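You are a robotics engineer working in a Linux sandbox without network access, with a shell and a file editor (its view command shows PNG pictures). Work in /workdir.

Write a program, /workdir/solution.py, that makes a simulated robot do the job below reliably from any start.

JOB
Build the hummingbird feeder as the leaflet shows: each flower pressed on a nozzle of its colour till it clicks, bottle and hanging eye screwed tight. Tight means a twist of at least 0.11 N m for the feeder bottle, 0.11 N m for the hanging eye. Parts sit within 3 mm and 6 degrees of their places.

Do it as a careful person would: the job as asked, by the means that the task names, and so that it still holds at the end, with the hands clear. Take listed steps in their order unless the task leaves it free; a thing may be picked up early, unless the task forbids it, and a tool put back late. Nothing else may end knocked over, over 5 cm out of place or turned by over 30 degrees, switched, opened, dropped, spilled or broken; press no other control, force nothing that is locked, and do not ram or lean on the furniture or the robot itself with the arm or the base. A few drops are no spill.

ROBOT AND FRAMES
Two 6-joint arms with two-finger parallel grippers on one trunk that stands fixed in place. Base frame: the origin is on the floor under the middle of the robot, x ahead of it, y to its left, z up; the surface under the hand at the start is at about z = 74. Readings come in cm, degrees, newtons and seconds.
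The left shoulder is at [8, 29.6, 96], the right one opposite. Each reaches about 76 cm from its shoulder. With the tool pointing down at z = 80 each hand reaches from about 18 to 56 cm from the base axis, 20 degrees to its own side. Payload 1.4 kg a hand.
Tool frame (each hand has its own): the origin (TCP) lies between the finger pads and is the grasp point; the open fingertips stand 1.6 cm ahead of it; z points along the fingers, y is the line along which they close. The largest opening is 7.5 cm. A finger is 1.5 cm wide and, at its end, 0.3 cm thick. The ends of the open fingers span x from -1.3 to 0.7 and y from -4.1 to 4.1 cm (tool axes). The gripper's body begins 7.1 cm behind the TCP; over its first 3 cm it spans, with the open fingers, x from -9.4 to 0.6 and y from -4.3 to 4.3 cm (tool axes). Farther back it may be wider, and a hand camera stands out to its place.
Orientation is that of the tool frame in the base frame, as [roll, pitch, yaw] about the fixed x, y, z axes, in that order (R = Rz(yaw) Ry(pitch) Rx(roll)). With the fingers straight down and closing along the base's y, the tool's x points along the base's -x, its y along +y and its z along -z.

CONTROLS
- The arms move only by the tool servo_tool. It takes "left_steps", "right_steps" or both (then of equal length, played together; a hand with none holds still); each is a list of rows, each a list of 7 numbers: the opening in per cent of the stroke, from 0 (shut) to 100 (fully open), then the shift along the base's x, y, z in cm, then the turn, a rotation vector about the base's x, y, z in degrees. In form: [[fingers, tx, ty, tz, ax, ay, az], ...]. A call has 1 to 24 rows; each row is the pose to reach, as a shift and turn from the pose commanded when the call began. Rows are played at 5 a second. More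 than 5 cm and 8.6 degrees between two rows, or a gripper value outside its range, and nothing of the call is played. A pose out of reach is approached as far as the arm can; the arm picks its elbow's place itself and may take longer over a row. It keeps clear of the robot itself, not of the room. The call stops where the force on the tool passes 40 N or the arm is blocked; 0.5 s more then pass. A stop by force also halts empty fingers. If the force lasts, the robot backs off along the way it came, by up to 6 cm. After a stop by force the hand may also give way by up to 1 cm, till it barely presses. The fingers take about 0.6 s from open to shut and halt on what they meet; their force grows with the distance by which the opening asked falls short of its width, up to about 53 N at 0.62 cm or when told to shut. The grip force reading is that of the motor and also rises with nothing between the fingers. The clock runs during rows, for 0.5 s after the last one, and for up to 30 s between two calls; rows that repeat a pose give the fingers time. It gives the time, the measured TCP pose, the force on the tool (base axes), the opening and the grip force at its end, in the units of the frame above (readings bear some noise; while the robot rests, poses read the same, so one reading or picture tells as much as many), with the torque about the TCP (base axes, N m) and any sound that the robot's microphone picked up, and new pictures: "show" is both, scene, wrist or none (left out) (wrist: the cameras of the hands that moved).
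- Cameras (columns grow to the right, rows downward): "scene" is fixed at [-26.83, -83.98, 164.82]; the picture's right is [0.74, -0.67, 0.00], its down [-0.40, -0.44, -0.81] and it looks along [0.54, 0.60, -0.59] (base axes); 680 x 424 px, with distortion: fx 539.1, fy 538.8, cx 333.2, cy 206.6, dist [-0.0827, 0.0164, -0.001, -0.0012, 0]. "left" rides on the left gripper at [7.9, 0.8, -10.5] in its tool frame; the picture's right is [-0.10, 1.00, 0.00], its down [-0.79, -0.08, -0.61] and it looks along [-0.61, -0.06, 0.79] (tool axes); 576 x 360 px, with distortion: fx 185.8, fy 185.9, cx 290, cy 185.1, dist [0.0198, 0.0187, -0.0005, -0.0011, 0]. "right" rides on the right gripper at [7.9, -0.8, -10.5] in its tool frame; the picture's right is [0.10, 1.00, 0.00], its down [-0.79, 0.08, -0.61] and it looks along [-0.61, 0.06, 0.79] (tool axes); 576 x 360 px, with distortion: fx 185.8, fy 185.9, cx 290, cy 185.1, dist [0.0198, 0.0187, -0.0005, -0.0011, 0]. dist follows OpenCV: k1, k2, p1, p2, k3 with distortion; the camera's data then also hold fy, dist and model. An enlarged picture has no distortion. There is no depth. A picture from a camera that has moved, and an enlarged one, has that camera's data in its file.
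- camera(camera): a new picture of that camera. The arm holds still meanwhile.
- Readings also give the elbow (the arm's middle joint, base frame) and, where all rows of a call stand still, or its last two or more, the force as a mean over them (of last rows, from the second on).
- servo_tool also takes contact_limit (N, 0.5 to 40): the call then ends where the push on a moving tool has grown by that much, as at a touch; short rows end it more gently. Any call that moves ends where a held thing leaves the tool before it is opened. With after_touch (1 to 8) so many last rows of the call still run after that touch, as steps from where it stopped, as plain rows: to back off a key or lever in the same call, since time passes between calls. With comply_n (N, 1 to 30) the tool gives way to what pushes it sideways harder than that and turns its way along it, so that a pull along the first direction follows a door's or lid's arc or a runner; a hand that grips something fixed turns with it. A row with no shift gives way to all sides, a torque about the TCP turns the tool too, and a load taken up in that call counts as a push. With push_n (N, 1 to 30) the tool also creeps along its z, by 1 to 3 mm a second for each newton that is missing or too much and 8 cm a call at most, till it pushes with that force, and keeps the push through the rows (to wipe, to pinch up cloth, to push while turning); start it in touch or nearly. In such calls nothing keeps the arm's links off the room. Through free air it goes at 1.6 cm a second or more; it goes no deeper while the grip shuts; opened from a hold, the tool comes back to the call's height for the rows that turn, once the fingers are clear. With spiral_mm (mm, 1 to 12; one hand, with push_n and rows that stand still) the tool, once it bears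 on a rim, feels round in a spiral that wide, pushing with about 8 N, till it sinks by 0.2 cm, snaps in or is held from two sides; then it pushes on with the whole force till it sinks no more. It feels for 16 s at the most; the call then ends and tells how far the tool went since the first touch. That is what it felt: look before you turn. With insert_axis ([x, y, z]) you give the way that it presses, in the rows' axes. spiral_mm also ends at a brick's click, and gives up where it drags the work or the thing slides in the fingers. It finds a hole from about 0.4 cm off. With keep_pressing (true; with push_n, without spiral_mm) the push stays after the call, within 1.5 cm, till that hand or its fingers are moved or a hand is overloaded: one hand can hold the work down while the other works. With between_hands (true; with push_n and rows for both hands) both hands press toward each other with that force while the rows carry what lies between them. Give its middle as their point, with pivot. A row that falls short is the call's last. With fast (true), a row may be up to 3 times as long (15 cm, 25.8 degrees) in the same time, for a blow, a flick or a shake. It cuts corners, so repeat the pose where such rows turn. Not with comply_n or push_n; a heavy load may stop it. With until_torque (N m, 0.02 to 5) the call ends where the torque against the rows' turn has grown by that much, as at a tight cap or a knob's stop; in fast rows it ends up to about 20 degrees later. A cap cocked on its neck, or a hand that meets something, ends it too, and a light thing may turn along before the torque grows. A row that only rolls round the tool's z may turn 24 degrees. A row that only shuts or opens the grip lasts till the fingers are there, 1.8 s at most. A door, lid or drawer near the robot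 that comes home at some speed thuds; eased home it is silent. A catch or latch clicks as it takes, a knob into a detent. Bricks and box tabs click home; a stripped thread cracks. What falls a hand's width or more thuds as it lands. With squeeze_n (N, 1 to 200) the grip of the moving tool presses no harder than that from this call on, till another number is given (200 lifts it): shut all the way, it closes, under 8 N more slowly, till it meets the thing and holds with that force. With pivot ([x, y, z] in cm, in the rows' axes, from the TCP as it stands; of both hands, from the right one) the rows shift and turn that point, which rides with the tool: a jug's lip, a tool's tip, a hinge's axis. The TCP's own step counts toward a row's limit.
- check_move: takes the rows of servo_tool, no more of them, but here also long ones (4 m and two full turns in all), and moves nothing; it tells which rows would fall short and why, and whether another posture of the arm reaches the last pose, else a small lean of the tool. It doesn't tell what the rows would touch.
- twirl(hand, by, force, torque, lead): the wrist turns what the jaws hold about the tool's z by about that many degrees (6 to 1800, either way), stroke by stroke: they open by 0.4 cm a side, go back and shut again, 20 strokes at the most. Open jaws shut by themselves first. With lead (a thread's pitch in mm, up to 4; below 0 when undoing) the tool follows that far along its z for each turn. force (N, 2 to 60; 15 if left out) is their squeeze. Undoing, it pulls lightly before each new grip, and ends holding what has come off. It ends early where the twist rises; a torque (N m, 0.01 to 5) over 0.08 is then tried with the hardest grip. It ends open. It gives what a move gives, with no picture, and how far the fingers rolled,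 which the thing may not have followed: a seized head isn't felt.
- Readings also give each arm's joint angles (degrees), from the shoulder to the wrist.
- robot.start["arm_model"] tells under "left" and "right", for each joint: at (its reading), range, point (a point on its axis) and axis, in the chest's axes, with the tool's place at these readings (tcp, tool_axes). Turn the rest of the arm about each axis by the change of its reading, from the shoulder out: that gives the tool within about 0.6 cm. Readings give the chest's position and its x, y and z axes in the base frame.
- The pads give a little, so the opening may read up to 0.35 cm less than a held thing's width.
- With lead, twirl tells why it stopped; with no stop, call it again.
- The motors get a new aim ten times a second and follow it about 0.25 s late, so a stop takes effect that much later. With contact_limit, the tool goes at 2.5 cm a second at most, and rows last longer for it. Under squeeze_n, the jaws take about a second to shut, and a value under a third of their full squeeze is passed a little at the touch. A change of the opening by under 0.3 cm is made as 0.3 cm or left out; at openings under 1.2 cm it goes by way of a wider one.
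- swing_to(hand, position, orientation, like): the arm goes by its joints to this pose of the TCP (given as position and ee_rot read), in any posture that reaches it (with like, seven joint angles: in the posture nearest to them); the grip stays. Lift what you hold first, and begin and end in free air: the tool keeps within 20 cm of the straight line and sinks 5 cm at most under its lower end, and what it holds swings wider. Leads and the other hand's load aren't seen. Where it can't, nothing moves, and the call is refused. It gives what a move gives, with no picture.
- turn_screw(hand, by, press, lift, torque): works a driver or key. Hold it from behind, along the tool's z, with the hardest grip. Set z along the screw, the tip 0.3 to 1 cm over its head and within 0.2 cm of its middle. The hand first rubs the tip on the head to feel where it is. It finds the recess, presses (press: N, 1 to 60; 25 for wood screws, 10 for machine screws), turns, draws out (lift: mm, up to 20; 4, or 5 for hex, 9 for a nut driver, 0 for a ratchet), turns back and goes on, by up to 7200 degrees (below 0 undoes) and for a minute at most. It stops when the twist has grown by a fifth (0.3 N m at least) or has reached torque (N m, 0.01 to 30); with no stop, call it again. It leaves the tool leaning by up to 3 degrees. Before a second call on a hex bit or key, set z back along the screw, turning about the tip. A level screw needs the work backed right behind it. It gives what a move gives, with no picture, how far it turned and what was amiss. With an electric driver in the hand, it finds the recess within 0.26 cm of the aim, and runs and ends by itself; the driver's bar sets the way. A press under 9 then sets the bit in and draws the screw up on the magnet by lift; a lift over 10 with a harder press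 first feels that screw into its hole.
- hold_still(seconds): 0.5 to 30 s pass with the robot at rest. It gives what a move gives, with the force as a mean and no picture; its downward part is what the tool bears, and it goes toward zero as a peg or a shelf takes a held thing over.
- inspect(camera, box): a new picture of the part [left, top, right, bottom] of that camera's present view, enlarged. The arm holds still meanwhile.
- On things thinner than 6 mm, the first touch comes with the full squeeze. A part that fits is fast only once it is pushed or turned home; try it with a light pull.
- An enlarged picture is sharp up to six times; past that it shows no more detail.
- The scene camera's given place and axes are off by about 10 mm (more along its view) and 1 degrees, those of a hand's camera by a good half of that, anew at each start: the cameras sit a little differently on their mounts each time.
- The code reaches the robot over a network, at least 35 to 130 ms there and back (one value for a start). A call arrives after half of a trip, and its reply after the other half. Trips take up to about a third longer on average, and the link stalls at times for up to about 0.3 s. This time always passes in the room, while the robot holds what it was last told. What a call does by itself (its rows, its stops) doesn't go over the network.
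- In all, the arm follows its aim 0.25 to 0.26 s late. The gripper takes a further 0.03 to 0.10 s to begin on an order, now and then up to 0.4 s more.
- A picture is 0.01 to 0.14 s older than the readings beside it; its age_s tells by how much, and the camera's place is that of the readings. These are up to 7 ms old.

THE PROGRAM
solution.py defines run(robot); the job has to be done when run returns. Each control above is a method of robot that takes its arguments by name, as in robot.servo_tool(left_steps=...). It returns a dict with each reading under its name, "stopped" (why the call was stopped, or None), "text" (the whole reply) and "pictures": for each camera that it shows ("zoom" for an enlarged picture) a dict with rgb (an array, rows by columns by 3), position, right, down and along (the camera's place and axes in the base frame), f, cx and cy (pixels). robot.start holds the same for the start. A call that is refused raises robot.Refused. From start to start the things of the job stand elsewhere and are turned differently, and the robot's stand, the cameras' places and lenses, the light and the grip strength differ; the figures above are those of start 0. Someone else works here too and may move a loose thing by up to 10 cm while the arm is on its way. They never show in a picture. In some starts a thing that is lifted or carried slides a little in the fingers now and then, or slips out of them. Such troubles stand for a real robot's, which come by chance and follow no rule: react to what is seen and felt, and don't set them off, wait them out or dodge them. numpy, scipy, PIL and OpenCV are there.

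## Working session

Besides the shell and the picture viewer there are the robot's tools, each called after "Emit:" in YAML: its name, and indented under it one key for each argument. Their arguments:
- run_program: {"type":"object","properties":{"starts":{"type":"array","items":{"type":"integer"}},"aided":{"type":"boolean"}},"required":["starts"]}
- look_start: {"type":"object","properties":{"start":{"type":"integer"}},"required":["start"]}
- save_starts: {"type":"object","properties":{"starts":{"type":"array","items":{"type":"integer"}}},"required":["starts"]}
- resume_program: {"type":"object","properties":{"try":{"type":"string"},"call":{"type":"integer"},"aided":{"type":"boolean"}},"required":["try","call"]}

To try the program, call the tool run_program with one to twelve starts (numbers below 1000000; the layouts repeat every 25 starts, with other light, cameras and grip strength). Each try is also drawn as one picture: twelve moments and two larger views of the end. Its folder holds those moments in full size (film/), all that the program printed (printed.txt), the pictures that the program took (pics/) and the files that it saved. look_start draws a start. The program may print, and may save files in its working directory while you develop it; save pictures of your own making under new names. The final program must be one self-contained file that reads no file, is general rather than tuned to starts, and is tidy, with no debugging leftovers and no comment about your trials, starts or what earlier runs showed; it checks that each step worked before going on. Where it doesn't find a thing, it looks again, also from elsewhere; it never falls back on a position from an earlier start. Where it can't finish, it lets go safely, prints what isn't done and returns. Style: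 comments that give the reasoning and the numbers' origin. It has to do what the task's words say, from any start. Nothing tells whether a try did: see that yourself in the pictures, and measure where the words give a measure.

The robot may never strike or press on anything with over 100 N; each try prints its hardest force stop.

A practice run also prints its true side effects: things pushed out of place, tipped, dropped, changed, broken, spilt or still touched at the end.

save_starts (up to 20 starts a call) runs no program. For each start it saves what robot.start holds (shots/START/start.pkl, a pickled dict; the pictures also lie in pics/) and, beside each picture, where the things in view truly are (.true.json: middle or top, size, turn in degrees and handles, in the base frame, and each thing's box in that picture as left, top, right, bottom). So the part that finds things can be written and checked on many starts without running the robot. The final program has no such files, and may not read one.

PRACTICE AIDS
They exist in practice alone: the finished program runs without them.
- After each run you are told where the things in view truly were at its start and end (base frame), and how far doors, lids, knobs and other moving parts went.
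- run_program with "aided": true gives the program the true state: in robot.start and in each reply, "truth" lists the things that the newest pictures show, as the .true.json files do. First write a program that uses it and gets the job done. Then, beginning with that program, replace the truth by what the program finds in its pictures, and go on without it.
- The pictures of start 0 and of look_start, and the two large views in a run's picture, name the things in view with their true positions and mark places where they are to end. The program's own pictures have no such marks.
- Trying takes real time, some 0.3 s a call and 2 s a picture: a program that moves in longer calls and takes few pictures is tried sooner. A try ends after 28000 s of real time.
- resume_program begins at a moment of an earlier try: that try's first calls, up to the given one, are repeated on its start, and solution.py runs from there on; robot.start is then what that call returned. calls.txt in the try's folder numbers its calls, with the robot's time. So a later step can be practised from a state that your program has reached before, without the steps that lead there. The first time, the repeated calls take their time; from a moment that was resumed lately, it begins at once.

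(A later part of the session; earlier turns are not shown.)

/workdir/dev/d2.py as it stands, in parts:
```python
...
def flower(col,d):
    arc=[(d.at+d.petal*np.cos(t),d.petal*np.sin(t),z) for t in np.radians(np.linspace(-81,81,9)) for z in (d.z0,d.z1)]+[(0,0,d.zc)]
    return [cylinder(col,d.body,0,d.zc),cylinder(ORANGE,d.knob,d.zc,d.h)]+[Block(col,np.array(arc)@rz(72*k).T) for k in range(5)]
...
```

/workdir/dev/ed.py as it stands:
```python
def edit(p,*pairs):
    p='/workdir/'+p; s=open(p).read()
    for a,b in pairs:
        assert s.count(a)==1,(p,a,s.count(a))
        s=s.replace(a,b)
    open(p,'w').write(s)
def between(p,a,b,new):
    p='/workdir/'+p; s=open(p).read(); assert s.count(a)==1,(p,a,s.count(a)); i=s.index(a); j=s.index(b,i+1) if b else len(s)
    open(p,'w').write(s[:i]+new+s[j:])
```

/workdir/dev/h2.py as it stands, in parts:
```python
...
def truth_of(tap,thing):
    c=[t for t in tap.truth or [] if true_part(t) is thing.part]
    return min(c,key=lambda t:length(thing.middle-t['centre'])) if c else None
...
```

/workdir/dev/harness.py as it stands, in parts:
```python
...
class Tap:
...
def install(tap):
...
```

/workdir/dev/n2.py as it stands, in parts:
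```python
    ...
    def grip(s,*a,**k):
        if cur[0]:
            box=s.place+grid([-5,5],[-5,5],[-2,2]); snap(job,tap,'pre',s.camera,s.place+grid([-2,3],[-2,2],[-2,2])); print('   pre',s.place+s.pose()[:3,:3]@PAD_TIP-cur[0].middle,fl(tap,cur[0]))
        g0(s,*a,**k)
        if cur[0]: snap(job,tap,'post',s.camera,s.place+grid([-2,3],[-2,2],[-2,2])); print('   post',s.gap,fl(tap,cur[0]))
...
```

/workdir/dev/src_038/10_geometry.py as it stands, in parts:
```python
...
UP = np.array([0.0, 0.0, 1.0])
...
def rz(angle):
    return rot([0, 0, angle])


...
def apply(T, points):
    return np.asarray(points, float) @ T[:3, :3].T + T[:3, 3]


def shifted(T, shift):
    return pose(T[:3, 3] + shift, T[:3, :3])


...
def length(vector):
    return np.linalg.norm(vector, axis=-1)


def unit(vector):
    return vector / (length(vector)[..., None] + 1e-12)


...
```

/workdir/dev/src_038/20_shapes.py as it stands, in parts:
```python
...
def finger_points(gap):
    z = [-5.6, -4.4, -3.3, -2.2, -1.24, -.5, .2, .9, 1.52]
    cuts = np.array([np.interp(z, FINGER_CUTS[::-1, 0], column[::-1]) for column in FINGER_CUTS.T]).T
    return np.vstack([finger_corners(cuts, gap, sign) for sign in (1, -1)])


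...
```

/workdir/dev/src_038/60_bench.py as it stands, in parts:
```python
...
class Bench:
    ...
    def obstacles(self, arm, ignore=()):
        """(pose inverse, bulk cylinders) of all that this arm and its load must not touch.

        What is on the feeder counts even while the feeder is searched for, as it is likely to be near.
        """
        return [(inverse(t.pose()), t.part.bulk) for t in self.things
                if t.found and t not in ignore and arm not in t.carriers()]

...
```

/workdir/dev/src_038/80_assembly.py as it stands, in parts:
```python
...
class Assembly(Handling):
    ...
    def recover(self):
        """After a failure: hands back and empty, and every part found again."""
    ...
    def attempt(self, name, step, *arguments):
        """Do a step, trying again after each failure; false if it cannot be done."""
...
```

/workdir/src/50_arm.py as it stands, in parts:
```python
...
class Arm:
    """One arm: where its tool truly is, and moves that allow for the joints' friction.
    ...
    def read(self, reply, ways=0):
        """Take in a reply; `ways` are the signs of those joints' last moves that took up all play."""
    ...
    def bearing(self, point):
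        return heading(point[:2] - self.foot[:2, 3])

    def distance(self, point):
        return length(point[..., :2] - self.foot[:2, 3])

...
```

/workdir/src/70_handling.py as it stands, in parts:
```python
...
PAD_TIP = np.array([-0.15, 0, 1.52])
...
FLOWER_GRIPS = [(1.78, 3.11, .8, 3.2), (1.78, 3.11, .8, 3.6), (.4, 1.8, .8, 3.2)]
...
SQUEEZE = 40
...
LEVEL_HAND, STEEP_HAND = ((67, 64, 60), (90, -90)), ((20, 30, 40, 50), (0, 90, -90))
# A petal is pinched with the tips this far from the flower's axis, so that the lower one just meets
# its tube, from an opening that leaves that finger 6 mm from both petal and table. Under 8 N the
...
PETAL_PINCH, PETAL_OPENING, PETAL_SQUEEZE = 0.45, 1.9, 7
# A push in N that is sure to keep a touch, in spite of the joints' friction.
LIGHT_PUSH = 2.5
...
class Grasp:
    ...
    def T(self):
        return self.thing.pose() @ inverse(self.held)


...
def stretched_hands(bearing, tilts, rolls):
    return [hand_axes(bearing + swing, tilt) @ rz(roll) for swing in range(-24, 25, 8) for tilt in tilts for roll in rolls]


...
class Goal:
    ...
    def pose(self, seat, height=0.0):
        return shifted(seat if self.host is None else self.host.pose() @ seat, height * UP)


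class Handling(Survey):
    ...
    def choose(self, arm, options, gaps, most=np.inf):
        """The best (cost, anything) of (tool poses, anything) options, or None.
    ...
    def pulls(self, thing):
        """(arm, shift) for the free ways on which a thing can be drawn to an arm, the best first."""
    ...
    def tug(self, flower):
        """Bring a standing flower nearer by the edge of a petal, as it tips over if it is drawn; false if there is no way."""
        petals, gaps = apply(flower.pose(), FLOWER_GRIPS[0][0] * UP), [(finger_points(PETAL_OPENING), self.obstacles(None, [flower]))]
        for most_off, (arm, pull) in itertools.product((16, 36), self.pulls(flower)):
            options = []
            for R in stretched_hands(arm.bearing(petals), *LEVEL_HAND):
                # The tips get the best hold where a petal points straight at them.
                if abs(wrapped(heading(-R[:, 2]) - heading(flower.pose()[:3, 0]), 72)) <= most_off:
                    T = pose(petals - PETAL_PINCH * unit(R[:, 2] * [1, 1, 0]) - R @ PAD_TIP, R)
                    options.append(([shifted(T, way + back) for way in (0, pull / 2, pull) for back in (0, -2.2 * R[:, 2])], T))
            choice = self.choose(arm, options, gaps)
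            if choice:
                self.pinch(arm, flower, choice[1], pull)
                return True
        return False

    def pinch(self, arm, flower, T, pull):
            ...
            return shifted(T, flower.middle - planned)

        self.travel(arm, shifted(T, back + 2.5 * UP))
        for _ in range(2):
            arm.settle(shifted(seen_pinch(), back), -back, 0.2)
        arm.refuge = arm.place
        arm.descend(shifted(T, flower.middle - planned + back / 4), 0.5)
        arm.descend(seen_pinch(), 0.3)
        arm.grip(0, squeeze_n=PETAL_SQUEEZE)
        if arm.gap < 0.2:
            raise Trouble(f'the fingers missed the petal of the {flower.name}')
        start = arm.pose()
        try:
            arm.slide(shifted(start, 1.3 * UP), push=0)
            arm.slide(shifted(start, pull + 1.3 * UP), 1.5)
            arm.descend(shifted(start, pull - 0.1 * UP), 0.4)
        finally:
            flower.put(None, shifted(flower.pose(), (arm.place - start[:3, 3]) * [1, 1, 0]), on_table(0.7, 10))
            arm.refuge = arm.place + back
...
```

```bash
cd /workdir; cat dev/n2.py; cat dev/ed.py; cat dev/tb dev/sm dev/lg; grep -h "^T " runs/043_*/log.txt | awk '{print $2,$4,$5,$7,$9,$10,$11,$12,$13,$14,$15}' | head -40
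```

```text
def fl(tap,thing):
    t=truth_of(tap,thing); return f"{t['centre']} t{t['tilt']} y{t['yaw']}"
def experiment(robot):
    tap=Tap(robot); install(tap); instrument(); VERBOSE[0]=False; TRACE[0]=False
    job=Assembly(tap); job.attempt('survey',job.survey)
    g0=Arm.grip; cur=[None]
    def grip(s,*a,**k):
        if cur[0]:
            box=s.place+grid([-5,5],[-5,5],[-2,2]); snap(job,tap,'pre',s.camera,s.place+grid([-2,3],[-2,2],[-2,2])); print('   pre',s.place+s.pose()[:3,:3]@PAD_TIP-cur[0].middle,fl(tap,cur[0]))
        g0(s,*a,**k)
        if cur[0]: snap(job,tap,'post',s.camera,s.place+grid([-2,3],[-2,2],[-2,2])); print('   post',s.gap,fl(tap,cur[0]))
    Arm.grip=grip
    for rnd in range(1):
      for thing in sorted(job.flowers,key=lambda t:-min(a.distance(t.place) for a in job.arms)):
        d=min(a.distance(thing.place) for a in job.arms)
        if not thing.found or abs(thing.pose()[2,2])<.9 or d<50: continue
        try:
            job.picture(job.scene); cur[0]=thing; print(f'T d{d:.0f} before',fl(tap,thing)); print('T',job.tug(thing),fl(tap,thing))
        except Trouble as t:
            print('T trouble',t,fl(tap,thing)); cur[0]=None
            try: job.recover()
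            except Trouble as t: print('T recover',t)
        cur[0]=None
def edit(p,*pairs):
    p='/workdir/'+p; s=open(p).read()
    for a,b in pairs:
        assert s.count(a)==1,(p,a,s.count(a))
        s=s.replace(a,b)
    open(p,'w').write(s)
def between(p,a,b,new):
    p='/workdir/'+p; s=open(p).read(); assert s.count(a)==1,(p,a,s.count(a)); i=s.index(a); j=s.index(b,i+1) if b else len(s)
    open(p,'w').write(s[:i]+new+s[j:])
#!/bin/bash
# tb RUN: troubles, odd events and retries of all starts
for d in /workdir/runs/$1*; do echo "== $(basename $d)"; grep -v "stops so far.: .[0-9].*}$\|^      fit\|^   \[[0-9]*\] [lr] n\|^   route\|^DONE\|^STEP\|^stat\|heard': 'snap\|true \[" $d/log.txt | grep "^[a-zA-Z]\|^   \[\|False\|draw\|cover turned\|tighten\|put_away" | cut -c1-${2:-150}; done
#!/bin/bash
# sm RUN [from-pattern]: the steps without fits and moves
cut -c1-${3:-190} /workdir/runs/$1*/log.txt | grep -v "stops so far.: .[0-9].*}$\|^      fit\|^   \[[0-9]*\] [lr] n\|^   route\|^DONE" | sed -n "/${2:-STEP}/,\$p"
#!/bin/bash
# lg RUN [grep -v pattern]
cut -c1-${3:-200} /workdir/runs/$1*/log.txt | grep -v "${2:-^$}"
r0.5 dz0.2 mode0 op1.5 tip[-0.45 -0.05 0.15] gap0.0 f9.8 ok0 t0
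r0.5 dz-0.3 mode0 op1.9 tip[-0.54 0.1 -0.22] gap0.69 f33.7 ok1 t2
r0.5 dz-0.3 mode0 op1.5 tip[-0.5 0.06 -0.25] gap0.71 f35.3 ok1 t2
r0.25 dz0.0 mode1 op1.9 tip[-0.19 -0.01 0.12] gap0.62 f17.6 ok1 t4
r0.75 dz-0.3 mode2 op1.5 tip[-0.75 0.05 0.03] gap0.51 f53.3 ok1 t6
r0.75 dz0.0 mode2 op1.9 tip[-0.76 -0.03 0.07] gap0.0 f11.7 ok0 t0
r0.25 dz0.0 mode0 op1.9 tip[-0.28 -0.14 0.16] gap0.62 f10.7 ok1 t6
r0.5 dz0.2 mode0 op1.5 tip[-0.54 -0. 0.2 ] gap0.0 f27.7 ok0
r0.5 dz-0.3 mode0 op1.5 tip[-0.58 0.08 -0.26] gap0.69 f35.1 ok1 t2
r0.25 dz0.0 mode0 op1.9 tip[-0.32 -0.06 0. ] gap0.64 f36.1 ok1
r0.75 dz0.2 mode0 op1.5 tip[-0.76 -0.06 0.31] gap0.0 f0.1 ok0 t0
r0.5 dz0.2 mode0 op1.5 tip[-0.57 -0.13 0.25] gap0.0 f10.0 ok0 t0
r0.5 dz0.0 mode2 op1.5 tip[-0.63 -0.05 -0.04] gap0.53 f43.9 ok1 t3
r0.25 dz0.0 mode1 op1.9 tip[-0.19 -0.09 0.06] gap0.67 f42.6 ok1 t14
r0.5 dz0.0 mode1 op1.5 tip[-0.47 0.04 0.17] gap0.46 f49.7 ok1 t2
r0.5 dz-0.3 mode2 op1.9 tip[-0.57 0.15 -0.35] gap0.69 f41.9 ok1 t2
r0.25 dz0.0 mode1 op1.9 tip[-0.31 0.12 0.06] gap0.62 f46.0 ok1 t11
r0.5 dz0.2 mode0 op1.9 tip[-0.56 -0.03 0.18] gap0.6 f7.0 ok1 t9
r0.75 dz0.0 mode2 op1.5 tip[-0.74 0.05 0.06] gap0.0 f40.6 ok0 t0
r0.5 dz0.2 mode1 op1.5 tip[-0.46 -0.01 0.25] gap0.39 f0.1 ok0 t0
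r0.75 dz0.2 mode2 op1.9 tip[-0.69 -0.13 0.42] gap0.0 f10.1 ok0 t0
r0.75 dz0.2 mode2 op1.5 tip[-0.92 -0.14 0.09] gap0.0 f41.1 ok0 t0
r0.5 dz0.2 mode2 op1.9 tip[-0.49 -0.03 0.14] gap0.0 f5.9 ok0 t0
r0.25 dz0.0 mode1 op1.5 tip[-0.34 0.1 0.11] gap0.57 f10.0 ok1 t3
r0.25 dz0.2 mode0 op1.9 tip[-0.09 -0.03 0.33] gap0.0 f0.1 ok0 t0
r0.75 dz0.0 mode1 op1.5 tip[-0.82 0.11 -0.01] gap0.6 f18.3 ok1 t0
r0.25 dz0.0 mode0 op1.9 tip[-0.3 0.19 0.11] gap0.75 f35.1 ok1 t11
r0.5 dz0.0 mode1 op1.5 tip[-0.46 0.03 0.03] gap0.66 f41.5 ok1 t10
r0.5 dz-0.3 mode2 op1.9 tip[-0.58 0.16 -0.33] gap0.64 f38.1 ok1 t9
r0.25 dz0.0 mode0 op1.5 tip[-0.2 -0.04 0.09] gap0.0 f5.2 ok0 t67
```

```bash
cd /workdir; cat > /tmp/e.py <<'EOF'
exec(open('/workdir/dev/ed.py').read())
between('src/70_handling.py',"# A petal is pinched with the tips","# A push in N that is sure",'''# A petal is pinched with the tips this far from the flower's axis and this high over its foot: the lower
# finger just meets the tube and comes up under the petal before the upper one can push it off.
# The opening keeps that finger off the table; the fingers shut to 2 mm less than the petal takes up.
PETAL_PINCH, PETAL_HEIGHT, PETAL_OPENING, PETAL_SHUT = 0.4, 1.5, 1.9, 0.4
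''')
between('src/70_handling.py',"        petals, gaps = apply(flower.pose(), FLOWER_GRIPS","            choice = self.choose(arm, options, gaps)\n            if choice:\n                self.pinch",'''        petals, gaps = apply(flower.pose(), PETAL_HEIGHT * UP), [(finger_points(PETAL_OPENING), self.obstacles(None, [flower]))]
        for arm, pull in self.pulls(flower):
            poses = [pose(petals - PETAL_PINCH * unit(R[:, 2] * [1, 1, 0]) - R @ PAD_TIP, R)
                     for R in stretched_hands(arm.bearing(petals), *LEVEL_HAND)]
            options = [([shifted(T, way + back) for way in (0, pull / 2, pull) for back in (0, -2.2 * T[:3, 2])], T) for T in poses]
''')
edit('src/70_handling.py',("""        arm.grip(0, squeeze_n=PETAL_SQUEEZE)
        if arm.gap < 0.2:
""","""        arm.grip(PETAL_SHUT, squeeze_n=SQUEEZE)
        if arm.gap < PETAL_SHUT + 0.04:
"""))
EOF
python3 /tmp/e.py; dev/mk n2.py; grep -n "def tug" -A16 src/70_handling.py
```

```text
327:    def tug(self, flower):
328-        """Bring a standing flower nearer by the edge of a petal, as it tips over if it is drawn; false if there is no way."""
329-        petals, gaps = apply(flower.pose(), PETAL_HEIGHT * UP), [(finger_points(PETAL_OPENING), self.obstacles(None, [flower]))]
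330-        for arm, pull in self.pulls(flower):
331-            poses = [pose(petals - PETAL_PINCH * unit(R[:, 2] * [1, 1, 0]) - R @ PAD_TIP, R)
332-                     for R in stretched_hands(arm.bearing(petals), *LEVEL_HAND)]
333-            options = [([shifted(T, way + back) for way in (0, pull / 2, pull) for back in (0, -2.2 * T[:3, 2])], T) for T in poses]
334-            choice = self.choose(arm, options, gaps)
335-            if choice:
336-                self.pinch(arm, flower, choice[1], pull)
337-                return True
338-        return False
339-
340-    def pinch(self, arm, flower, T, pull):
341-        self.take_turn(arm)
342-        arm.opening, back, planned = PETAL_OPENING, -2.2 * T[:3, 2], flower.middle
343-
```

Emit:
run_program:
  starts: [300,302,307,325,327,332]
  aided: true

```text
start 300: the program ran to its end; ended at 110 s after 74 calls; force stops 0; side effects: none; picture: runs/044_start300/film.png
truly, at the start (base frame, cm): feeder basin middle [38.7, 4.9, 76.7], turned 156.0 degrees; feeder cover middle [63.2, 15.6, 74.9], turned -13.0 degrees; rain hood middle [45.3, -20.0, 75.7], turned -130.0 degrees; ant cup middle [36.1, -39.9, 75.0], turned -93.0 degrees; yellow feeder flower middle [45.0, 56.8, 75.0], turned -57.0 degrees; white feeder flower middle [45.2, 45.6, 75.0], turned -168.0 degrees; yellow feeder flower middle [38.5, 47.5, 75.0], turned 39.0 degrees; white feeder flower middle [44.2, 38.9, 75.0], turned -29.0 degrees; yellow feeder flower middle [58.6, 44.0, 75.0], turned 159.0 degrees; white feeder flower middle [76.9, 33.6, 75.0], turned -88.0 degrees; feeder bottle middle [64.3, -22.4, 76.8], turned 136.0 degrees; hanging eye middle [59.1, -10.8, 74.9], turned -77.0 degrees
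truly, at the end (base frame, cm): feeder basin middle [38.7, 4.9, 76.7], turned 156.0 degrees; feeder cover middle [63.2, 15.6, 74.9], turned -13.0 degrees; rain hood middle [45.3, -20.0, 75.7], turned -130.0 degrees; ant cup middle [36.1, -39.9, 75.0], turned -93.0 degrees; yellow feeder flower middle [45.0, 56.8, 75.0], turned -57.0 degrees; white feeder flower middle [45.2, 45.6, 75.0], turned -168.0 degrees; yellow feeder flower middle [38.5, 47.5, 75.0], turned 39.0 degrees; white feeder flower middle [43.5, 38.3, 75.0], turned -30.0 degrees; yellow feeder flower middle [48.2, 40.9, 75.0], turned 162.0 degrees; white feeder flower middle [66.0, 33.0, 75.0], turned -92.0 degrees; feeder bottle middle [64.3, -22.4, 76.8], turned 136.0 degrees; hanging eye middle [59.1, -10.8, 74.9], turned -77.0 degrees; corner post middle [40.3, -84.4, 80.3], turned 0.0 degrees; clay plant pot middle [87.0, 52.0, 81.0], turned -90.0 degrees; corner post middle [45.5, -84.4, 80.3], turned -90.0 degrees
T True [48.2, 40.9, 75.0] t0 y162.0
stat {'route': [11.0, 0.0], 'servo_tool': [40.0, 116.0], 'inspect': [26.0, 39.0], 'fit': [258.0, 11.0], 'camera': [8.0, 11.0]} real 182

start 302: the program ran to its end; ended at 135 s after 92 calls; force stops 0; side effects: none; picture: runs/044_start302/film.png
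truly, at the start (base frame, cm): feeder basin middle [43.0, -6.8, 76.7], turned 4.0 degrees; feeder cover middle [41.7, 10.9, 74.9], turned 177.0 degrees; rain hood middle [74.2, -31.1, 75.7], turned 179.0 degrees; ant cup middle [38.2, -21.2, 75.0], turned -99.0 degrees; yellow feeder flower middle [50.8, 22.6, 75.0], turned 18.0 degrees; white feeder flower middle [68.2, 5.8, 75.0], turned -26.0 degrees; yellow feeder flower middle [54.4, 28.5, 75.0], turned -79.0 degrees; white feeder flower middle [73.0, 27.0, 75.0], turned 163.0 degrees; yellow feeder flower middle [75.5, 4.5, 75.0], turned -94.0 degrees; white feeder flower middle [42.0, 30.0, 75.0], turned -72.0 degrees; feeder bottle middle [55.7, -24.4, 76.8], turned -29.0 degrees; hanging eye middle [58.9, -5.2, 74.9], turned 68.0 degrees; table football ball middle [55.7, -38.2, 76.3], turned 45.0 degrees; small wooden dish middle [55.7, -38.7, 75.4], turned -124.0 degrees
truly, at the end (base frame, cm): feeder basin middle [43.0, -6.8, 76.7], turned 4.0 degrees; feeder cover middle [41.7, 10.9, 74.9], turned 177.0 degrees; rain hood middle [74.2, -31.1, 75.7], turned 179.0 degrees; ant cup middle [38.2, -21.2, 75.0], turned -99.0 degrees; yellow feeder flower middle [50.8, 22.6, 75.0], turned 18.0 degrees; white feeder flower middle [58.1, 9.7, 75.0], turned -26.0 degrees; yellow feeder flower middle [54.4, 28.5, 75.0], turned -79.0 degrees; white feeder flower middle [62.1, 27.6, 75.0], turned 162.0 degrees; yellow feeder flower middle [68.0, 12.2, 75.0], turned -93.0 degrees; white feeder flower middle [42.0, 30.0, 75.0], turned -72.0 degrees; feeder bottle middle [55.7, -24.4, 76.8], turned -29.0 degrees; hanging eye middle [58.9, -5.2, 74.9], turned 68.0 degrees; leaflet middle [90.2, 1.3, 87.3],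 turned -90.0 degrees
T True [58.1, 9.7, 75.0] t0 y-26.0
stat {'route': [12.0, 1.0], 'servo_tool': [50.0, 153.0], 'inspect': [33.0, 40.0], 'fit': [217.0, 10.0], 'camera': [9.0, 12.0]} real 221

start 307: the program ran to its end; ended at 180 s after 116 calls; force stops 1, the hardest at 40 N; side effects: none; picture: runs/044_start307/film.png
truly, at the start (base frame, cm): feeder basin middle [46.3, -11.7, 76.7], turned 175.0 degrees; feeder cover middle [39.0, 10.6, 74.9], turned -145.0 degrees; rain hood middle [68.1, -31.3, 75.7], turned 6.0 degrees; ant cup middle [52.1, -49.5, 75.0], turned 6.0 degrees; yellow feeder flower middle [58.2, 17.6, 75.0], turned 16.0 degrees; white feeder flower middle [53.0, 4.3, 75.0], turned -59.0 degrees; yellow feeder flower middle [66.0, -3.7, 75.0], turned 115.0 degrees; white feeder flower middle [50.4, 25.5, 75.0], turned 174.0 degrees; yellow feeder flower middle [71.7, 1.5, 75.0], turned 171.0 degrees; white feeder flower middle [49.1, 33.1, 75.0], turned -163.0 degrees; feeder bottle middle [45.6, -37.8, 76.8], turned -160.0 degrees; hanging eye middle [65.6, -20.0, 74.9], turned -110.0 degrees
truly, at the end (base frame, cm): feeder basin middle [46.3, -11.7, 76.7], turned 175.0 degrees; feeder cover middle [39.0, 10.6, 74.9], turned -145.0 degrees; rain hood middle [68.1, -31.3, 75.7], turned 6.0 degrees; ant cup middle [52.1, -49.5, 75.0], turned 6.0 degrees; yellow feeder flower middle [58.1, 17.5, 75.0], turned 14.0 degrees; white feeder flower middle [42.8, 0.2, 75.0], turned -58.0 degrees; yellow feeder flower middle [63.2, -14.3, 75.0], turned 113.0 degrees; white feeder flower middle [50.4, 25.5, 75.0], turned 174.0 degrees; yellow feeder flower middle [61.7, 5.9, 75.0], turned 170.0 degrees; white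 feeder flower middle [49.1, 33.1, 75.0], turned -163.0 degrees; feeder bottle middle [45.6, -37.8, 76.8], turned -160.0 degrees; hanging eye middle [65.6, -20.0, 74.9], turned -110.0 degrees
T True [42.8, 0.2, 75.0] t0 y-58.0
stat {'route': [15.0, 1.0], 'servo_tool': [67.0, 199.0], 'inspect': [38.0, 48.0], 'fit': [255.0, 11.0], 'camera': [11.0, 14.0]} real 280

start 325: the program ran to its end; ended at 97 s after 64 calls; force stops 1, the hardest at 40 N; side effects: none; picture: runs/044_start325/film.png
truly, at the start (base frame, cm): feeder basin middle [38.7, 4.9, 76.7], turned 156.0 degrees; feeder cover middle [63.3, 15.6, 74.9], turned -13.0 degrees; rain hood middle [45.3, -20.0, 75.7], turned -130.0 degrees; ant cup middle [36.1, -39.9, 75.0], turned -93.0 degrees; yellow feeder flower middle [45.0, 56.8, 75.0], turned -57.0 degrees; white feeder flower middle [45.2, 45.6, 75.0], turned -168.0 degrees; yellow feeder flower middle [38.6, 47.5, 75.0], turned 39.0 degrees; white feeder flower middle [44.3, 38.8, 75.0], turned -29.0 degrees; yellow feeder flower middle [58.6, 44.0, 75.0], turned 159.0 degrees; white feeder flower middle [76.9, 33.6, 75.0], turned -88.0 degrees; feeder bottle middle [64.3, -22.4, 76.8], turned 136.0 degrees; hanging eye middle [59.1, -10.8, 74.9], turned -77.0 degrees
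truly, at the end (base frame, cm): feeder basin middle [38.7, 4.9, 76.7], turned 156.0 degrees; feeder cover middle [63.3, 15.6, 74.9], turned -13.0 degrees; rain hood middle [45.3, -20.0, 75.7], turned -130.0 degrees; ant cup middle [36.1, -39.9, 75.0], turned -93.0 degrees; yellow feeder flower middle [45.0, 56.8, 75.0], turned -57.0 degrees; white feeder flower middle [45.2, 45.6, 75.0], turned -168.0 degrees; yellow feeder flower middle [38.6, 47.5, 75.0], turned 39.0 degrees; white feeder flower middle [44.3, 38.8, 75.0], turned -29.0 degrees; yellow feeder flower middle [78.7, 60.7, 75.0], turned 51.0 degrees; white feeder flower middle [76.8, 33.6, 75.0], turned -87.0 degrees; feeder bottle middle [64.3, -22.4, 76.8], turned 136.0 degrees; hanging eye middle [59.1, -10.8, 74.9], turned -77.0 degrees; clay plant pot middle [87.0, 52.0, 81.0], turned -90.0 degrees; corner post middle [40.3, -84.4, 80.3], turned 0.0 degrees; corner post middle [45.5, -84.4, 80.3], turned -90.0 degrees
  [60] recover 
stat {'route': [11.0, 0.0], 'servo_tool': [36.0, 96.0], 'inspect': [18.0, 29.0], 'fit': [276.0, 15.0], 'camera': [10.0, 14.0]} real 160

start 327: the program ran to its end; ended at 150 s after 97 calls; force stops 0; side effects: none; picture: runs/044_start327/film.png
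truly, at the start (base frame, cm): feeder basin middle [43.0, -6.8, 76.7], turned 4.0 degrees; feeder cover middle [41.7, 10.9, 74.9], turned 177.0 degrees; rain hood middle [74.2, -31.1, 75.7], turned 179.0 degrees; ant cup middle [38.2, -21.2, 75.0], turned -99.0 degrees; yellow feeder flower middle [50.8, 22.6, 75.0], turned 18.0 degrees; white feeder flower middle [68.2, 5.8, 75.0], turned -26.0 degrees; yellow feeder flower middle [54.4, 28.5, 75.0], turned -79.0 degrees; white feeder flower middle [73.0, 27.0, 75.0], turned 163.0 degrees; yellow feeder flower middle [75.5, 4.5, 75.0], turned -94.0 degrees; white feeder flower middle [42.0, 30.0, 75.0], turned -72.0 degrees; feeder bottle middle [55.7, -24.4, 76.8], turned -29.0 degrees; hanging eye middle [58.9, -5.2, 74.9], turned 68.0 degrees; table football ball middle [55.7, -38.2, 76.3], turned 45.0 degrees; small wooden dish middle [55.7, -38.7, 75.4], turned -124.0 degrees
truly, at the end (base frame, cm): feeder basin middle [43.0, -6.8, 76.7], turned 4.0 degrees; feeder cover middle [41.7, 10.9, 74.9], turned 177.0 degrees; rain hood middle [74.2, -31.1, 75.7], turned 179.0 degrees; ant cup middle [38.2, -21.2, 75.0], turned -99.0 degrees; yellow feeder flower middle [50.8, 22.6, 75.0], turned 18.0 degrees; white feeder flower middle [58.1, 9.8, 75.0], turned -27.0 degrees; yellow feeder flower middle [54.4, 28.6, 75.0], turned -79.0 degrees; white feeder flower middle [62.2, 27.6, 75.0], turned 162.0 degrees; yellow feeder flower middle [68.1, 12.3, 75.0], turned -93.0 degrees; white feeder flower middle [42.0, 30.0, 75.0], turned -72.0 degrees; feeder bottle middle [55.7, -24.4, 76.8], turned -29.0 degrees; hanging eye middle [58.9, -5.2, 74.9], turned 68.0 degrees; leaflet middle [90.2, 1.3, 87.3],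 turned -90.0 degrees
T True [58.1, 9.8, 75.0] t0 y-27.0
stat {'route': [12.0, 1.0], 'servo_tool': [54.0, 164.0], 'inspect': [34.0, 48.0], 'fit': [296.0, 15.0], 'camera': [9.0, 12.0]} real 245

start 332: the program ran to its end; ended at 191 s after 121 calls; force stops 0; side effects: none; picture: runs/044_start332/film.png
truly, at the start (base frame, cm): feeder basin middle [46.3, -11.7, 76.7], turned 175.0 degrees; feeder cover middle [39.0, 10.6, 74.9], turned -145.0 degrees; rain hood middle [68.1, -31.3, 75.7], turned 6.0 degrees; ant cup middle [52.1, -49.5, 75.0], turned 6.0 degrees; yellow feeder flower middle [58.2, 17.6, 75.0], turned 16.0 degrees; white feeder flower middle [53.0, 4.3, 75.0], turned -59.0 degrees; yellow feeder flower middle [66.0, -3.7, 75.0], turned 115.0 degrees; white feeder flower middle [50.4, 25.5, 75.0], turned 174.0 degrees; yellow feeder flower middle [71.7, 1.5, 75.0], turned 171.0 degrees; white feeder flower middle [49.1, 33.1, 75.0], turned -163.0 degrees; feeder bottle middle [45.6, -37.8, 76.8], turned -160.0 degrees; hanging eye middle [65.6, -20.0, 74.9], turned -110.0 degrees
truly, at the end (base frame, cm): feeder basin middle [46.3, -11.7, 76.7], turned 175.0 degrees; feeder cover middle [39.0, 10.6, 74.9], turned -145.0 degrees; rain hood middle [68.1, -31.3, 75.7], turned 6.0 degrees; ant cup middle [52.1, -49.5, 75.0], turned 6.0 degrees; yellow feeder flower middle [47.7, 20.3, 75.0], turned 16.0 degrees; white feeder flower middle [42.8, 0.1, 75.0], turned -59.0 degrees; yellow feeder flower middle [63.1, -14.3, 75.0], turned 114.0 degrees; white feeder flower middle [50.4, 25.5, 75.0], turned 174.0 degrees; yellow feeder flower middle [62.0, 5.9, 75.0], turned 171.0 degrees; white feeder flower middle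 [49.1, 33.1, 75.0], turned -163.0 degrees; feeder bottle middle [45.6, -37.8, 76.8], turned -160.0 degrees; hanging eye middle [65.6, -20.0, 74.9], turned -110.0 degrees
T True [42.8, 0.1, 75.0] t0 y-59.0
stat {'route': [15.0, 1.0], 'servo_tool': [69.0, 215.0], 'inspect': [42.0, 54.0], 'fit': [219.0, 10.0], 'camera': [10.0, 14.0]} real 300
```

```bash
cd /workdir; for s in 300 307 325; do echo == $s; dev/lg 044_start$s "^      fit\|stops so far.: .[0-9].*}$" 220 | tail -n 26; done
```

```text
== 300
T d69 before [76.9, 33.6, 75.0] t0 y-88.0
  [30] pinch left white flower  
   route [4.5 2.  2.  0. ] 0.1 (19, [[40, 44, 96], [52, 45, 89], [63, 42, 86], [70, 37, 82]])
   pre [-0.43 -0.03  0.44] [76.9, 33.6, 75.0] t0 y-88.0
   post 0.66 [77.0, 33.7, 75.2] t8 y-89.0
   pre [-0.35  0.08  0.64] [66.4, 32.9, 75.2] t8 y-89.0
   post 1.86 [66.1, 33.0, 75.0] t0 y-91.0
T True [66.0, 33.0, 75.0] t0 y-92.0
T d53 before [58.6, 44.0, 75.0] t0 y159.0
  [53] pinch left yellow flower  
   route [4.5 2.  2.  0. ] 0.0 (5, [[61, 35, 78]])
   pre [-0.15 -0.3   0.5 ] [58.6, 44.0, 75.0] t0 y159.0
   post 0.78 [58.8, 44.1, 75.2] t11 y160.0
   pre [-0.05 -0.26  0.66] [48.4, 41.2, 75.2] t11 y160.0
   post 1.86 [48.5, 41.2, 75.2] t15 y160.0
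T True [48.2, 40.9, 75.0] t0 y162.0
stat {'route': [11.0, 0.0], 'servo_tool': [40.0, 116.0], 'inspect': [26.0, 39.0], 'fit': [258.0, 11.0], 'camera': [8.0, 11.0]} real 182
== 307
T d65 before [66.0, -3.7, 75.0] t0 y115.0
  [52] pinch right yellow flower  
   route [4.5 2.  2.  0. ] 0.4 (36, [[57, 3, 79], [58, 7, 81], [59, 21, 82], [56, 35, 84], [48, 46, 87], [37, 54, 90], [26, 57, 94], [15, 55, 99]])
   route [4.5 2.  2.  0. ] 0.2 (29, [[17, -56, 98], [30, -57, 94], [44, -53, 90], [55, -43, 86], [63, -30, 83], [65, -14, 81]])
   pre [-0.26 -0.33  0.46] [66.0, -3.7, 75.0] t0 y115.0
   post 0.76 [66.3, -3.6, 75.2] t10 y113.0
   pre [-0.11 -0.18  0.68] [63.2, -14.2, 75.2] t11 y114.0
   post 1.87 [63.2, -14.3, 75.0] t0 y113.0
T True [63.2, -14.3, 75.0] t0 y113.0
T d53 before [58.2, 17.6, 75.0] t0 y16.0
  [76] pinch left yellow flower  
   route [4.5 2.  2.  0. ] 0.1 (27, [[61, -19, 77], [60, -32, 81], [54, -44, 86], [43, -53, 89], [29, -57, 93], [16, -55, 98]])
   route [4.5 2.  2.  0. ] 0.2 (32, [[17, 56, 99], [27, 57, 93], [38, 54, 89], [47, 48, 85], [54, 39, 82], [57, 28, 81], [55, 18, 80]])
   pre [-0.4  -0.04  0.53] [58.2, 17.6, 75.0] t0 y16.0
   [90] servo_tool stopped in row 1 (left hand): the force on the tool passed its limit at 40 N (the readings are from after the stop); the commanded pose is now the measured one {}
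T trouble the left hand was stopped: stopped in row 1 (left hand): the force on the tool passed its limit at 40 N (the readings are from after the stop); the commanded pose is now the measured one [58.4, 17.6, 75.3] t11 
  [90] recover 
T d53 before [53.0, 4.3, 75.0] t0 y-59.0
  [95] pinch left white flower  
   route [4.5 2.  2.  0. ] 0.1 (17, [[54, 15, 77], [52, 11, 81], [50, 8, 82], [49, 5, 80]])
   pre [-0.32 -0.04  0.45] [53.0, 4.3, 75.0] t0 y-59.0
   post 0.79 [53.1, 4.3, 75.2] t8 y-59.0
   pre [-0.28 -0.05  0.55] [42.9, 0.2, 75.2] t10 y-59.0
   post 1.87 [42.8, 0.2, 75.0] t0 y-58.0
T True [42.8, 0.2, 75.0] t0 y-58.0
stat {'route': [15.0, 1.0], 'servo_tool': [67.0, 199.0], 'inspect': [38.0, 48.0], 'fit': [255.0, 11.0], 'camera': [11.0, 14.0]} real 280
== 325
T d69 before [76.9, 33.6, 75.0] t0 y-88.0
  [30] pinch left white flower  
   route [4.5 2.  2.  0. ] 0.1 (19, [[40, 45, 95], [52, 45, 89], [63, 42, 85], [70, 37, 82]])
   pre [-0.45  0.04  0.25] [76.9, 33.6, 75.0] t0 y-88.0
   [44] servo_tool stopped in row 1 (left hand): the force on the tool passed its limit at 40 N (the readings are from after the stop); the commanded pose is now the measured one {}
T trouble the left hand was stopped: stopped in row 1 (left hand): the force on the tool passed its limit at 40 N (the readings are from after the stop); the commanded pose is now the measured one [77.1, 33.6, 75.3] t12 
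  [44] recover 
T d53 before [58.6, 44.0, 75.0] t0 y159.0
  [49] pinch left yellow flower  
   route [4.5 2.  2.  0. ] 0.1 (10, [[72, 34, 78], [64, 39, 80]])
   pre [-0.3  -0.34  0.31] [58.6, 44.0, 75.0] t0 y159.0
   [60] servo_tool stopped in row 1 (left hand): the held thing left the tool; the commanded pose is now the measured one {}
T trouble the left hand was stopped: stopped in row 1 (left hand): the held thing left the tool; the commanded pose is now the measured one [45.0, 56.8, 75.0] t0 y-57.0
  [60] recover 
stat {'route': [11.0, 0.0], 'servo_tool': [36.0, 96.0], 'inspect': [18.0, 29.0], 'fit': [276.0, 15.0], 'camera': [10.0, 14.0]} real 160
```

```bash
cd /workdir; cat src/20_shapes.py | sed -n 60,208p
```

```text
class Block:
    """A convex solid, given by its corners."""

    def __init__(self, colour, corners):
        self.colour, self.corners = colour, np.array(corners, float)
        hull = ConvexHull(self.corners)
        self.planes = hull.equations
        self.edges = {tuple(sorted(np.delete(face, k))) for i, face in enumerate(hull.simplices) for k in range(3)
                      if self.planes[i, :3] @ self.planes[hull.neighbors[i, k], :3] < 0.9999}
        self.middle = self.corners.mean(0)
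        self.radius = length(self.corners - self.middle).max()

    def cast(self, origin, rays):
        rate = rays @ self.planes[:, :3].T + 1e-12
        t = -(self.planes[:, :3] @ origin + self.planes[:, 3]) / rate
        entries = np.where(rate < 0, t, -np.inf)
        enter, leave = entries.max(1), np.where(rate > 0, t, np.inf).min(1)
        return np.where((enter < leave) & (enter > 0), enter, np.inf), self.planes[entries.argmax(1), :3]

    def contours(self, origin, spacing):
        lines = [along(*self.corners[list(edge)], spacing) for edge in sorted(self.edges)]
        return [np.vstack(part) for part in zip(*lines)]


def along(a, b, spacing):
    """Evenly spaced points between a and b, each with the line's direction."""
    count = int(np.clip(length(b - a) / spacing, 1, 25))
    return a + ((np.arange(count) + 0.5) / count)[:, None] * (b - a), np.tile(unit(b - a), (count, 1))


def cast(bodies, origin, rays):
    """Distance, colour and tint of what each ray meets first among (solids, pose) bodies."""
    distance, colour, facing = np.full(len(rays), np.inf), np.full(len(rays), GROUND), np.ones(len(rays))
    for solids, T in bodies:
        o, d = apply(inverse(T), origin), rays @ T[:3, :3]
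        for solid in solids:
            v = solid.middle - o
            near = np.flatnonzero(v @ v - np.maximum(d @ v, 0) ** 2 < solid.radius ** 2)
            if len(near):
                t, normals = solid.cast(o, d[near])
                nearer = t < distance[near]
                hit = near[nearer]
                distance[hit], colour[hit], facing[hit] = t[nearer], solid.colour, normals[nearer] @ T[2, :3]
    # Most light comes from above: an upright face gets about 60 % of what a level one gets.
    shade = np.where(np.isin(colour, (GROUND, DARK, PINK, GREEN, DARK_GREEN)), 0, np.clip(facing, 0, 1) - 1)
    return distance, colour, TINT[colour] + np.outer(shade, [0, 0, 0.14])


def cylinder(colour, r, z0, z1, T=np.eye(4)):
    return Lathe(colour, [(0, z0), (r, z0), (r, z1), (0, z1)], T)


def rod(a, b, r):
    return cylinder(UNKNOWN, r, -r / 2, length(b - a) + r / 2, pose(a, turn_onto(UP, b - a)))


class Part:
    """One kind of part: what it looks like and what room it takes.

    Its frame has z along its axis and the origin in the middle of its foot as it sits in the
    feeder. `bulk` lists (radius, bottom, top) of cylinders that enclose it, and `period` is the
    turn about its axis after which it looks the same (0 for a round part).
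    """

    def __init__(self, name, colour, solids, bulk, period=0):
        self.name, self.colour, self.solids, self.bulk, self.period = name, colour, solids, np.array(bulk), period
        self.radius, self.height = self.bulk[:, 0].max(), self.bulk[:, 2].max()
        r, z0, z1 = self.bulk.T
        self.middle = UP * np.average((z0 + z1) / 2, weights=r * (z1 - z0))
        self.skin = np.vstack([circle(r, z, int(6 + 3 * r)) for r, z0, z1 in bulk
                               for z in np.linspace(z0, z1, int(2 + (z1 - z0) / 2))])


def flower_part(name, colour):
    arc = np.radians(np.linspace(-86, 86, 9))
    petal = np.array([(0, 0, 1.46)] + [(.915 + .74 * np.cos(t), .74 * np.sin(t), z) for t in arc for z in (1.58, 2.03)])
    solids = [cylinder(colour, .9, 0, 1.46), cylinder(ORANGE, .355, 1.46, 1.85)]
    solids += [Block(colour, petal @ rz(72 * k).T) for k in range(5)]
    return Part(name, colour, solids, [(.9, 0, 1.46), (1.65, 1.46, 2.03)], 72)


def nozzle_place(k):
    """Where nozzle k stands on the cover; even ones are yellow, odd ones white."""
    return rz(60 * k) @ [4.795, 0, 0] + UP * .4


# The sizes of the kit's parts, measured in enlarged pictures.
PERCH = [(8.42 + .2 * np.cos(t), 1.25 + .2 * np.sin(t)) for t in np.linspace(0, 2 * np.pi, 9)]
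NOZZLE = [(1.13, 0), (.39, 0), (.39, .67), (.25, .86), (0, .86)]
BASIN = Part('basin', RED,
             [Lathe(RED, [(6.33, 2.62), (5.93, 2.62), (4.5, .38), (1.6, .38), (1.6, 5.42), (0, 5.42)]), Lathe(RED, PERCH),
              Lathe(GROUND, [(4.8, 0), (6.32, 2.61)])],  # from outside the bowl looks as grey as the table
             [(8.65, 0, 1.45), (6.35, 0, 2.6), (1.6, 0, 5.42)])
COVER = Part('cover', RED,
             [Lathe(RED, [(1.77, 0), (6.45, 0), (6.45, .28), (2.23, .28), (2.23, 1.72), (1.77, 1.72), (1.77, 0)]),
              *[Lathe((YELLOW, WHITE)[k % 2], NOZZLE, pose(nozzle_place(k))) for k in range(6)]],
             [(6.45, 0, .4), (2.25, 0, 1.75)], 120)
YELLOW_FLOWER, WHITE_FLOWER = flower_part('yellow flower', YELLOW), flower_part('white flower', WHITE)
BOTTLE = Part('bottle', PINK,
              [cylinder(WHITE, 2.21, 0, 1.42), cylinder(WHITE, .41, 12, 16.6),
               Lathe(PINK, [(1.8, 1.42), (2.81, 3.2), (2.81, 10.4), (1.2, 12), (0, 12)])],
              [(2.25, 0, 2.3), (2.8, 2.3, 11), (2, 11, 12), (.4, 12, 16.6)])
HOOD = Part('hood', RED, [Lathe(RED, [(0, 1.8), (6.2, 0), (6.2, .2), (1.36, 2.1), (1.36, 3.33), (0, 3.33)])],
            [(6.2, 0, .7), (4.8, 0, 1.4), (3, 0, 2), (1.35, 0, 3.36)])
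CUP = Part('ant cup', GREEN,
           [Lathe(GREEN, [(0, 0), (2.23, 0), (2.23, 1.88), (1.9, 1.88)]), Lathe(GREEN, [(.78, 1.9), (.44, 1.9)]),
            Lathe(DARK_GREEN, [(1.9, 1.88), (1.9, .3), (.78, .3), (.78, 1.9)]), Lathe(DARK_GREEN, [(.44, 1.9), (.44, 0)])],
           [(2.23, 0, 1.95)])
RING = [(.7, -.39), (1.4, -.39), (1.4, .39), (.7, .39), (.7, -.39)]
EYE = Part('hanging eye', WHITE,
           [Lathe(WHITE, [(.39, 0), (1.2, 0), (1.2, 1.04), (.93, 1.48), (0, 1.48)]), Lathe(DARK, [(0, 0), (.39, 0)]),
            Lathe(WHITE, RING, pose([0, 0, 2.67], ry(90)))],
           [(1.3, 0, 3.99)], 180)
# Not part of the kit: a dish with a white ball in it, to be left alone and not taken for a white part.
BALL = [(1.67 * np.sin(t), 2.3 - 1.67 * np.cos(t)) for t in np.linspace(0, np.pi, 9)]
DISH = Part('dish', BROWN, [Lathe(BROWN, [(1.8, 0), (3, 1.2), (3.55, 2.8), (3.3, 2.8), (2.7, 1.3), (0, .5)]), Lathe(WHITE, BALL)],
            [(3.7, 0, 4)])

# Cuts through a finger in the tool frame, as its own camera shows it: z, thickness, x of the
# back edge. The front face is flat.
FINGER_CUTS = np.array([(1.52, .27, -.7), (-.5, .62, -2.32), (-1.24, .75, -2.75), (-3.3, 1.62, -3.97), (-5.6, 3.3, -9)])
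FINGER_FRONT = .46
PALM = Block(UNKNOWN, grid([-9.4, .6], [-4.6, 4.6], [-14, -7.1]))
CAMERA_PLACE = np.array([7.9, 0, -10.5])
# The plate that carries both arms, measured in the scene picture.
PLATFORM = Block(UNKNOWN, grid([-8, 17.8], [-43.5, 43.5], [82, 87.5]))


def finger_corners(cuts, gap, sign):
    return [(x, sign * (gap / 2 + y), z) for z, thick, back in cuts
            for x, y in ((FINGER_FRONT, 0), (FINGER_FRONT, thick), (back, 0), (back, .3 * thick))]


def finger_solids(gap):
    return [Block(colour, finger_corners(FINGER_CUTS[rows], gap, sign)) for sign in (1, -1)
            for colour, rows in ((DARK, slice(0, 3)), (DARK, slice(2, 4)), (UNKNOWN, slice(3, 5)))]


def finger_points(gap):
    z = [-5.6, -4.4, -3.3, -2.2, -1.24, -.5, .2, .9, 1.52]
    cuts = np.array([np.interp(z, FINGER_CUTS[::-1, 0], column[::-1]) for column in FINGER_CUTS.T]).T
    return np.vstack([finger_corners(cuts, gap, sign) for sign in (1, -1)])


# Balls (x, y, z, radius in the tool frame) that enclose palm, wrist, camera and camera stalk.
HAND_BALLS = np.array([(*p, 1.3) for p in grid(np.linspace(-8.3, -.5, 5), np.linspace(-3.4, 3.4, 5), [-8.3, -10.3, -12.3])]
                      + [(-4.4, 0, z, 3.6) for z in (-14, -16.6)]
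                      + [(*CAMERA_PLACE + [0, y, 0], 1.7) for y in (-.8, .8)]
                      + [(x, 0, -12, 1.2) for x in (1.5, 3.5, 5.5)])
```

```bash
cd /workdir; dev/pm 4 400 044_start325:43,59 044_start307:89,66,68 044_start300:43,45 2>&1 | tail -3; ls runs/044_start325/ov | tail -22 | tr '\n' ' '; sed -n 42,46p runs/044_start325/calls.txt | cut -c1-300
```

```text
none 044_start307 66
none 044_start307 68
none 044_start300 45
0007.jpg 0008.jpg 0011.jpg 0013.jpg 0014.jpg 0016.jpg 0018.jpg 0022.jpg 0024.jpg 0025.jpg 0027.jpg 0029.jpg 0033.jpg 0037.jpg 0041.jpg 0043.jpg 0048.jpg 0051.jpg 0054.jpg 0057.jpg 0059.jpg 0064.jpg 42 72.8 s servo_tool
43 72.8 s inspect
44 74.0 s servo_tool
45 75.0 s servo_tool
46 76.3 s servo_tool
```

View /workdir/pics/a.png

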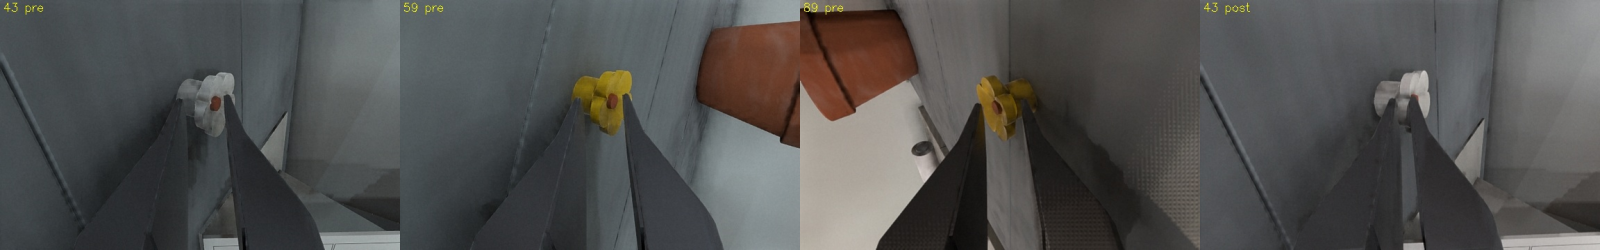

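```bash
cd /workdir; cat > /tmp/e.py <<'EOF'
exec(open('/workdir/dev/ed.py').read())
edit('src/70_handling.py',("""        arm.grip(PETAL_SHUT, squeeze_n=SQUEEZE)
        if arm.gap < PETAL_SHUT + 0.04:
""","""        for opening in PETAL_OPENINGS[1:]:
            arm.grip(opening, squeeze_n=SQUEEZE)
        if arm.gap < opening + 0.03:
"""),("PETAL_PINCH, PETAL_HEIGHT, PETAL_OPENING, PETAL_SHUT = 0.4, 1.5, 1.9, 0.4","PETAL_PINCH, PETAL_HEIGHT, PETAL_OPENINGS = 0.4, 1.55, (1.9, 1.55, 1.2, .87, .54)"))
s=open('/workdir/src/70_handling.py').read().replace('PETAL_OPENING)','PETAL_OPENINGS[0])').replace('= PETAL_OPENING,','= PETAL_OPENINGS[0],'); open('/workdir/src/70_handling.py','w').write(s)
EOF
python3 /tmp/e.py; grep -n PETAL_OPENING src/*.py
cat > dev/n5.py <<'EOF'
def experiment(robot):
    global PETAL_OPENINGS, SQUEEZE
    tap=Tap(robot); install(tap); VERBOSE[0]=False; TRACE[0]=False
    job=Assembly(tap); job.attempt('survey',job.survey)
    rng=np.random.default_rng(int(abs(tap.start['right_force'][0]*1000+tap.start['left_position'][0]*100))); n=0; homes={}
    g0=Arm.grip; rec=[]
    def grip(s,*a,**k):
        if k and not rec: rec.append((s.place+s.pose()[:3,:3]@PAD_TIP-flower.place)@rz(s.bearing(flower.place)))
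        g0(s,*a,**k)
        if k: rec[1:]=[s.gap,tap.last[s.side+'_finger_force']]
    Arm.grip=grip
    for it in range(100):
        if n>=20: break
        c=[t for t in job.flowers if t.found and t.pose()[2,2]>.9 and 50<min(a.distance(t.place) for a in job.arms)<72]
        if not c: break
        flower=max(c,key=lambda t:min(a.distance(t.place) for a in job.arms)+rng.random()*.01*it); arm=min(job.arms,key=lambda a:a.distance(flower.place))
        h,r,mode=rng.choice([1.5,1.65]),rng.choice([.3,.5]),rng.integers(2)
        PETAL_OPENINGS,SQUEEZE=[((1.9,1.55,1.2,.87,.54),40),((1.9,1.55,1.2,.87,.54),7)][mode]
        petals=apply(flower.pose(),h*UP); b=arm.bearing(petals); home=homes.setdefault(flower,flower.place-2*rz(b)[:,0]); pull=np.clip((home-flower.place)*[1,1,0],-2,2)
        poses=[pose(petals-r*unit(R[:,2]*[1,1,0])-R@PAD_TIP,R) for R in stretched_hands(b,*LEVEL_HAND)]; job.whim=30
        ch=job.choose(arm,[([T,shifted(T,-2.2*T[:3,2]),shifted(T,pull)],T) for T in poses],[(finger_points(1.9),job.obstacles(None,[flower]))]); job.whim=0
        if not ch: flower.found=False if it>60 else True; continue
        n+=1; rec.clear(); p0=flower.middle; res='ok'
        try: job.pinch(arm,flower,ch[1],pull)
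        except Trouble as t:
            res=str(t)[:110]
            try: job.recover()
            except Trouble as t: print('T',h,r,mode,rec,res,t); break
        t1=truth_of(tap,flower) or dict(centre=[0,0,0],tilt=-1)
        print(f'T [{tap.n}] h{h} r{r} mode{mode} d{arm.distance(p0):.0f} {rec} miss{length((t1["centre"]-p0-pull)[:2]):.1f} t{t1["tilt"]} {res}')
EOF
dev/mk n5.py
```

```text
src/70_handling.py:28:PETAL_PINCH, PETAL_HEIGHT, PETAL_OPENINGS = 0.4, 1.55, (1.9, 1.55, 1.2, .87, .54)
src/70_handling.py:329:        petals, gaps = apply(flower.pose(), PETAL_HEIGHT * UP), [(finger_points(PETAL_OPENINGS[0]), self.obstacles(None, [flower]))]
src/70_handling.py:342:        arm.opening, back, planned = PETAL_OPENINGS[0], -2.2 * T[:3, 2], flower.middle
src/70_handling.py:356:        for opening in PETAL_OPENINGS[1:]:
src/70_handling.py:368:        arm.grip(PETAL_OPENINGS[0])
```

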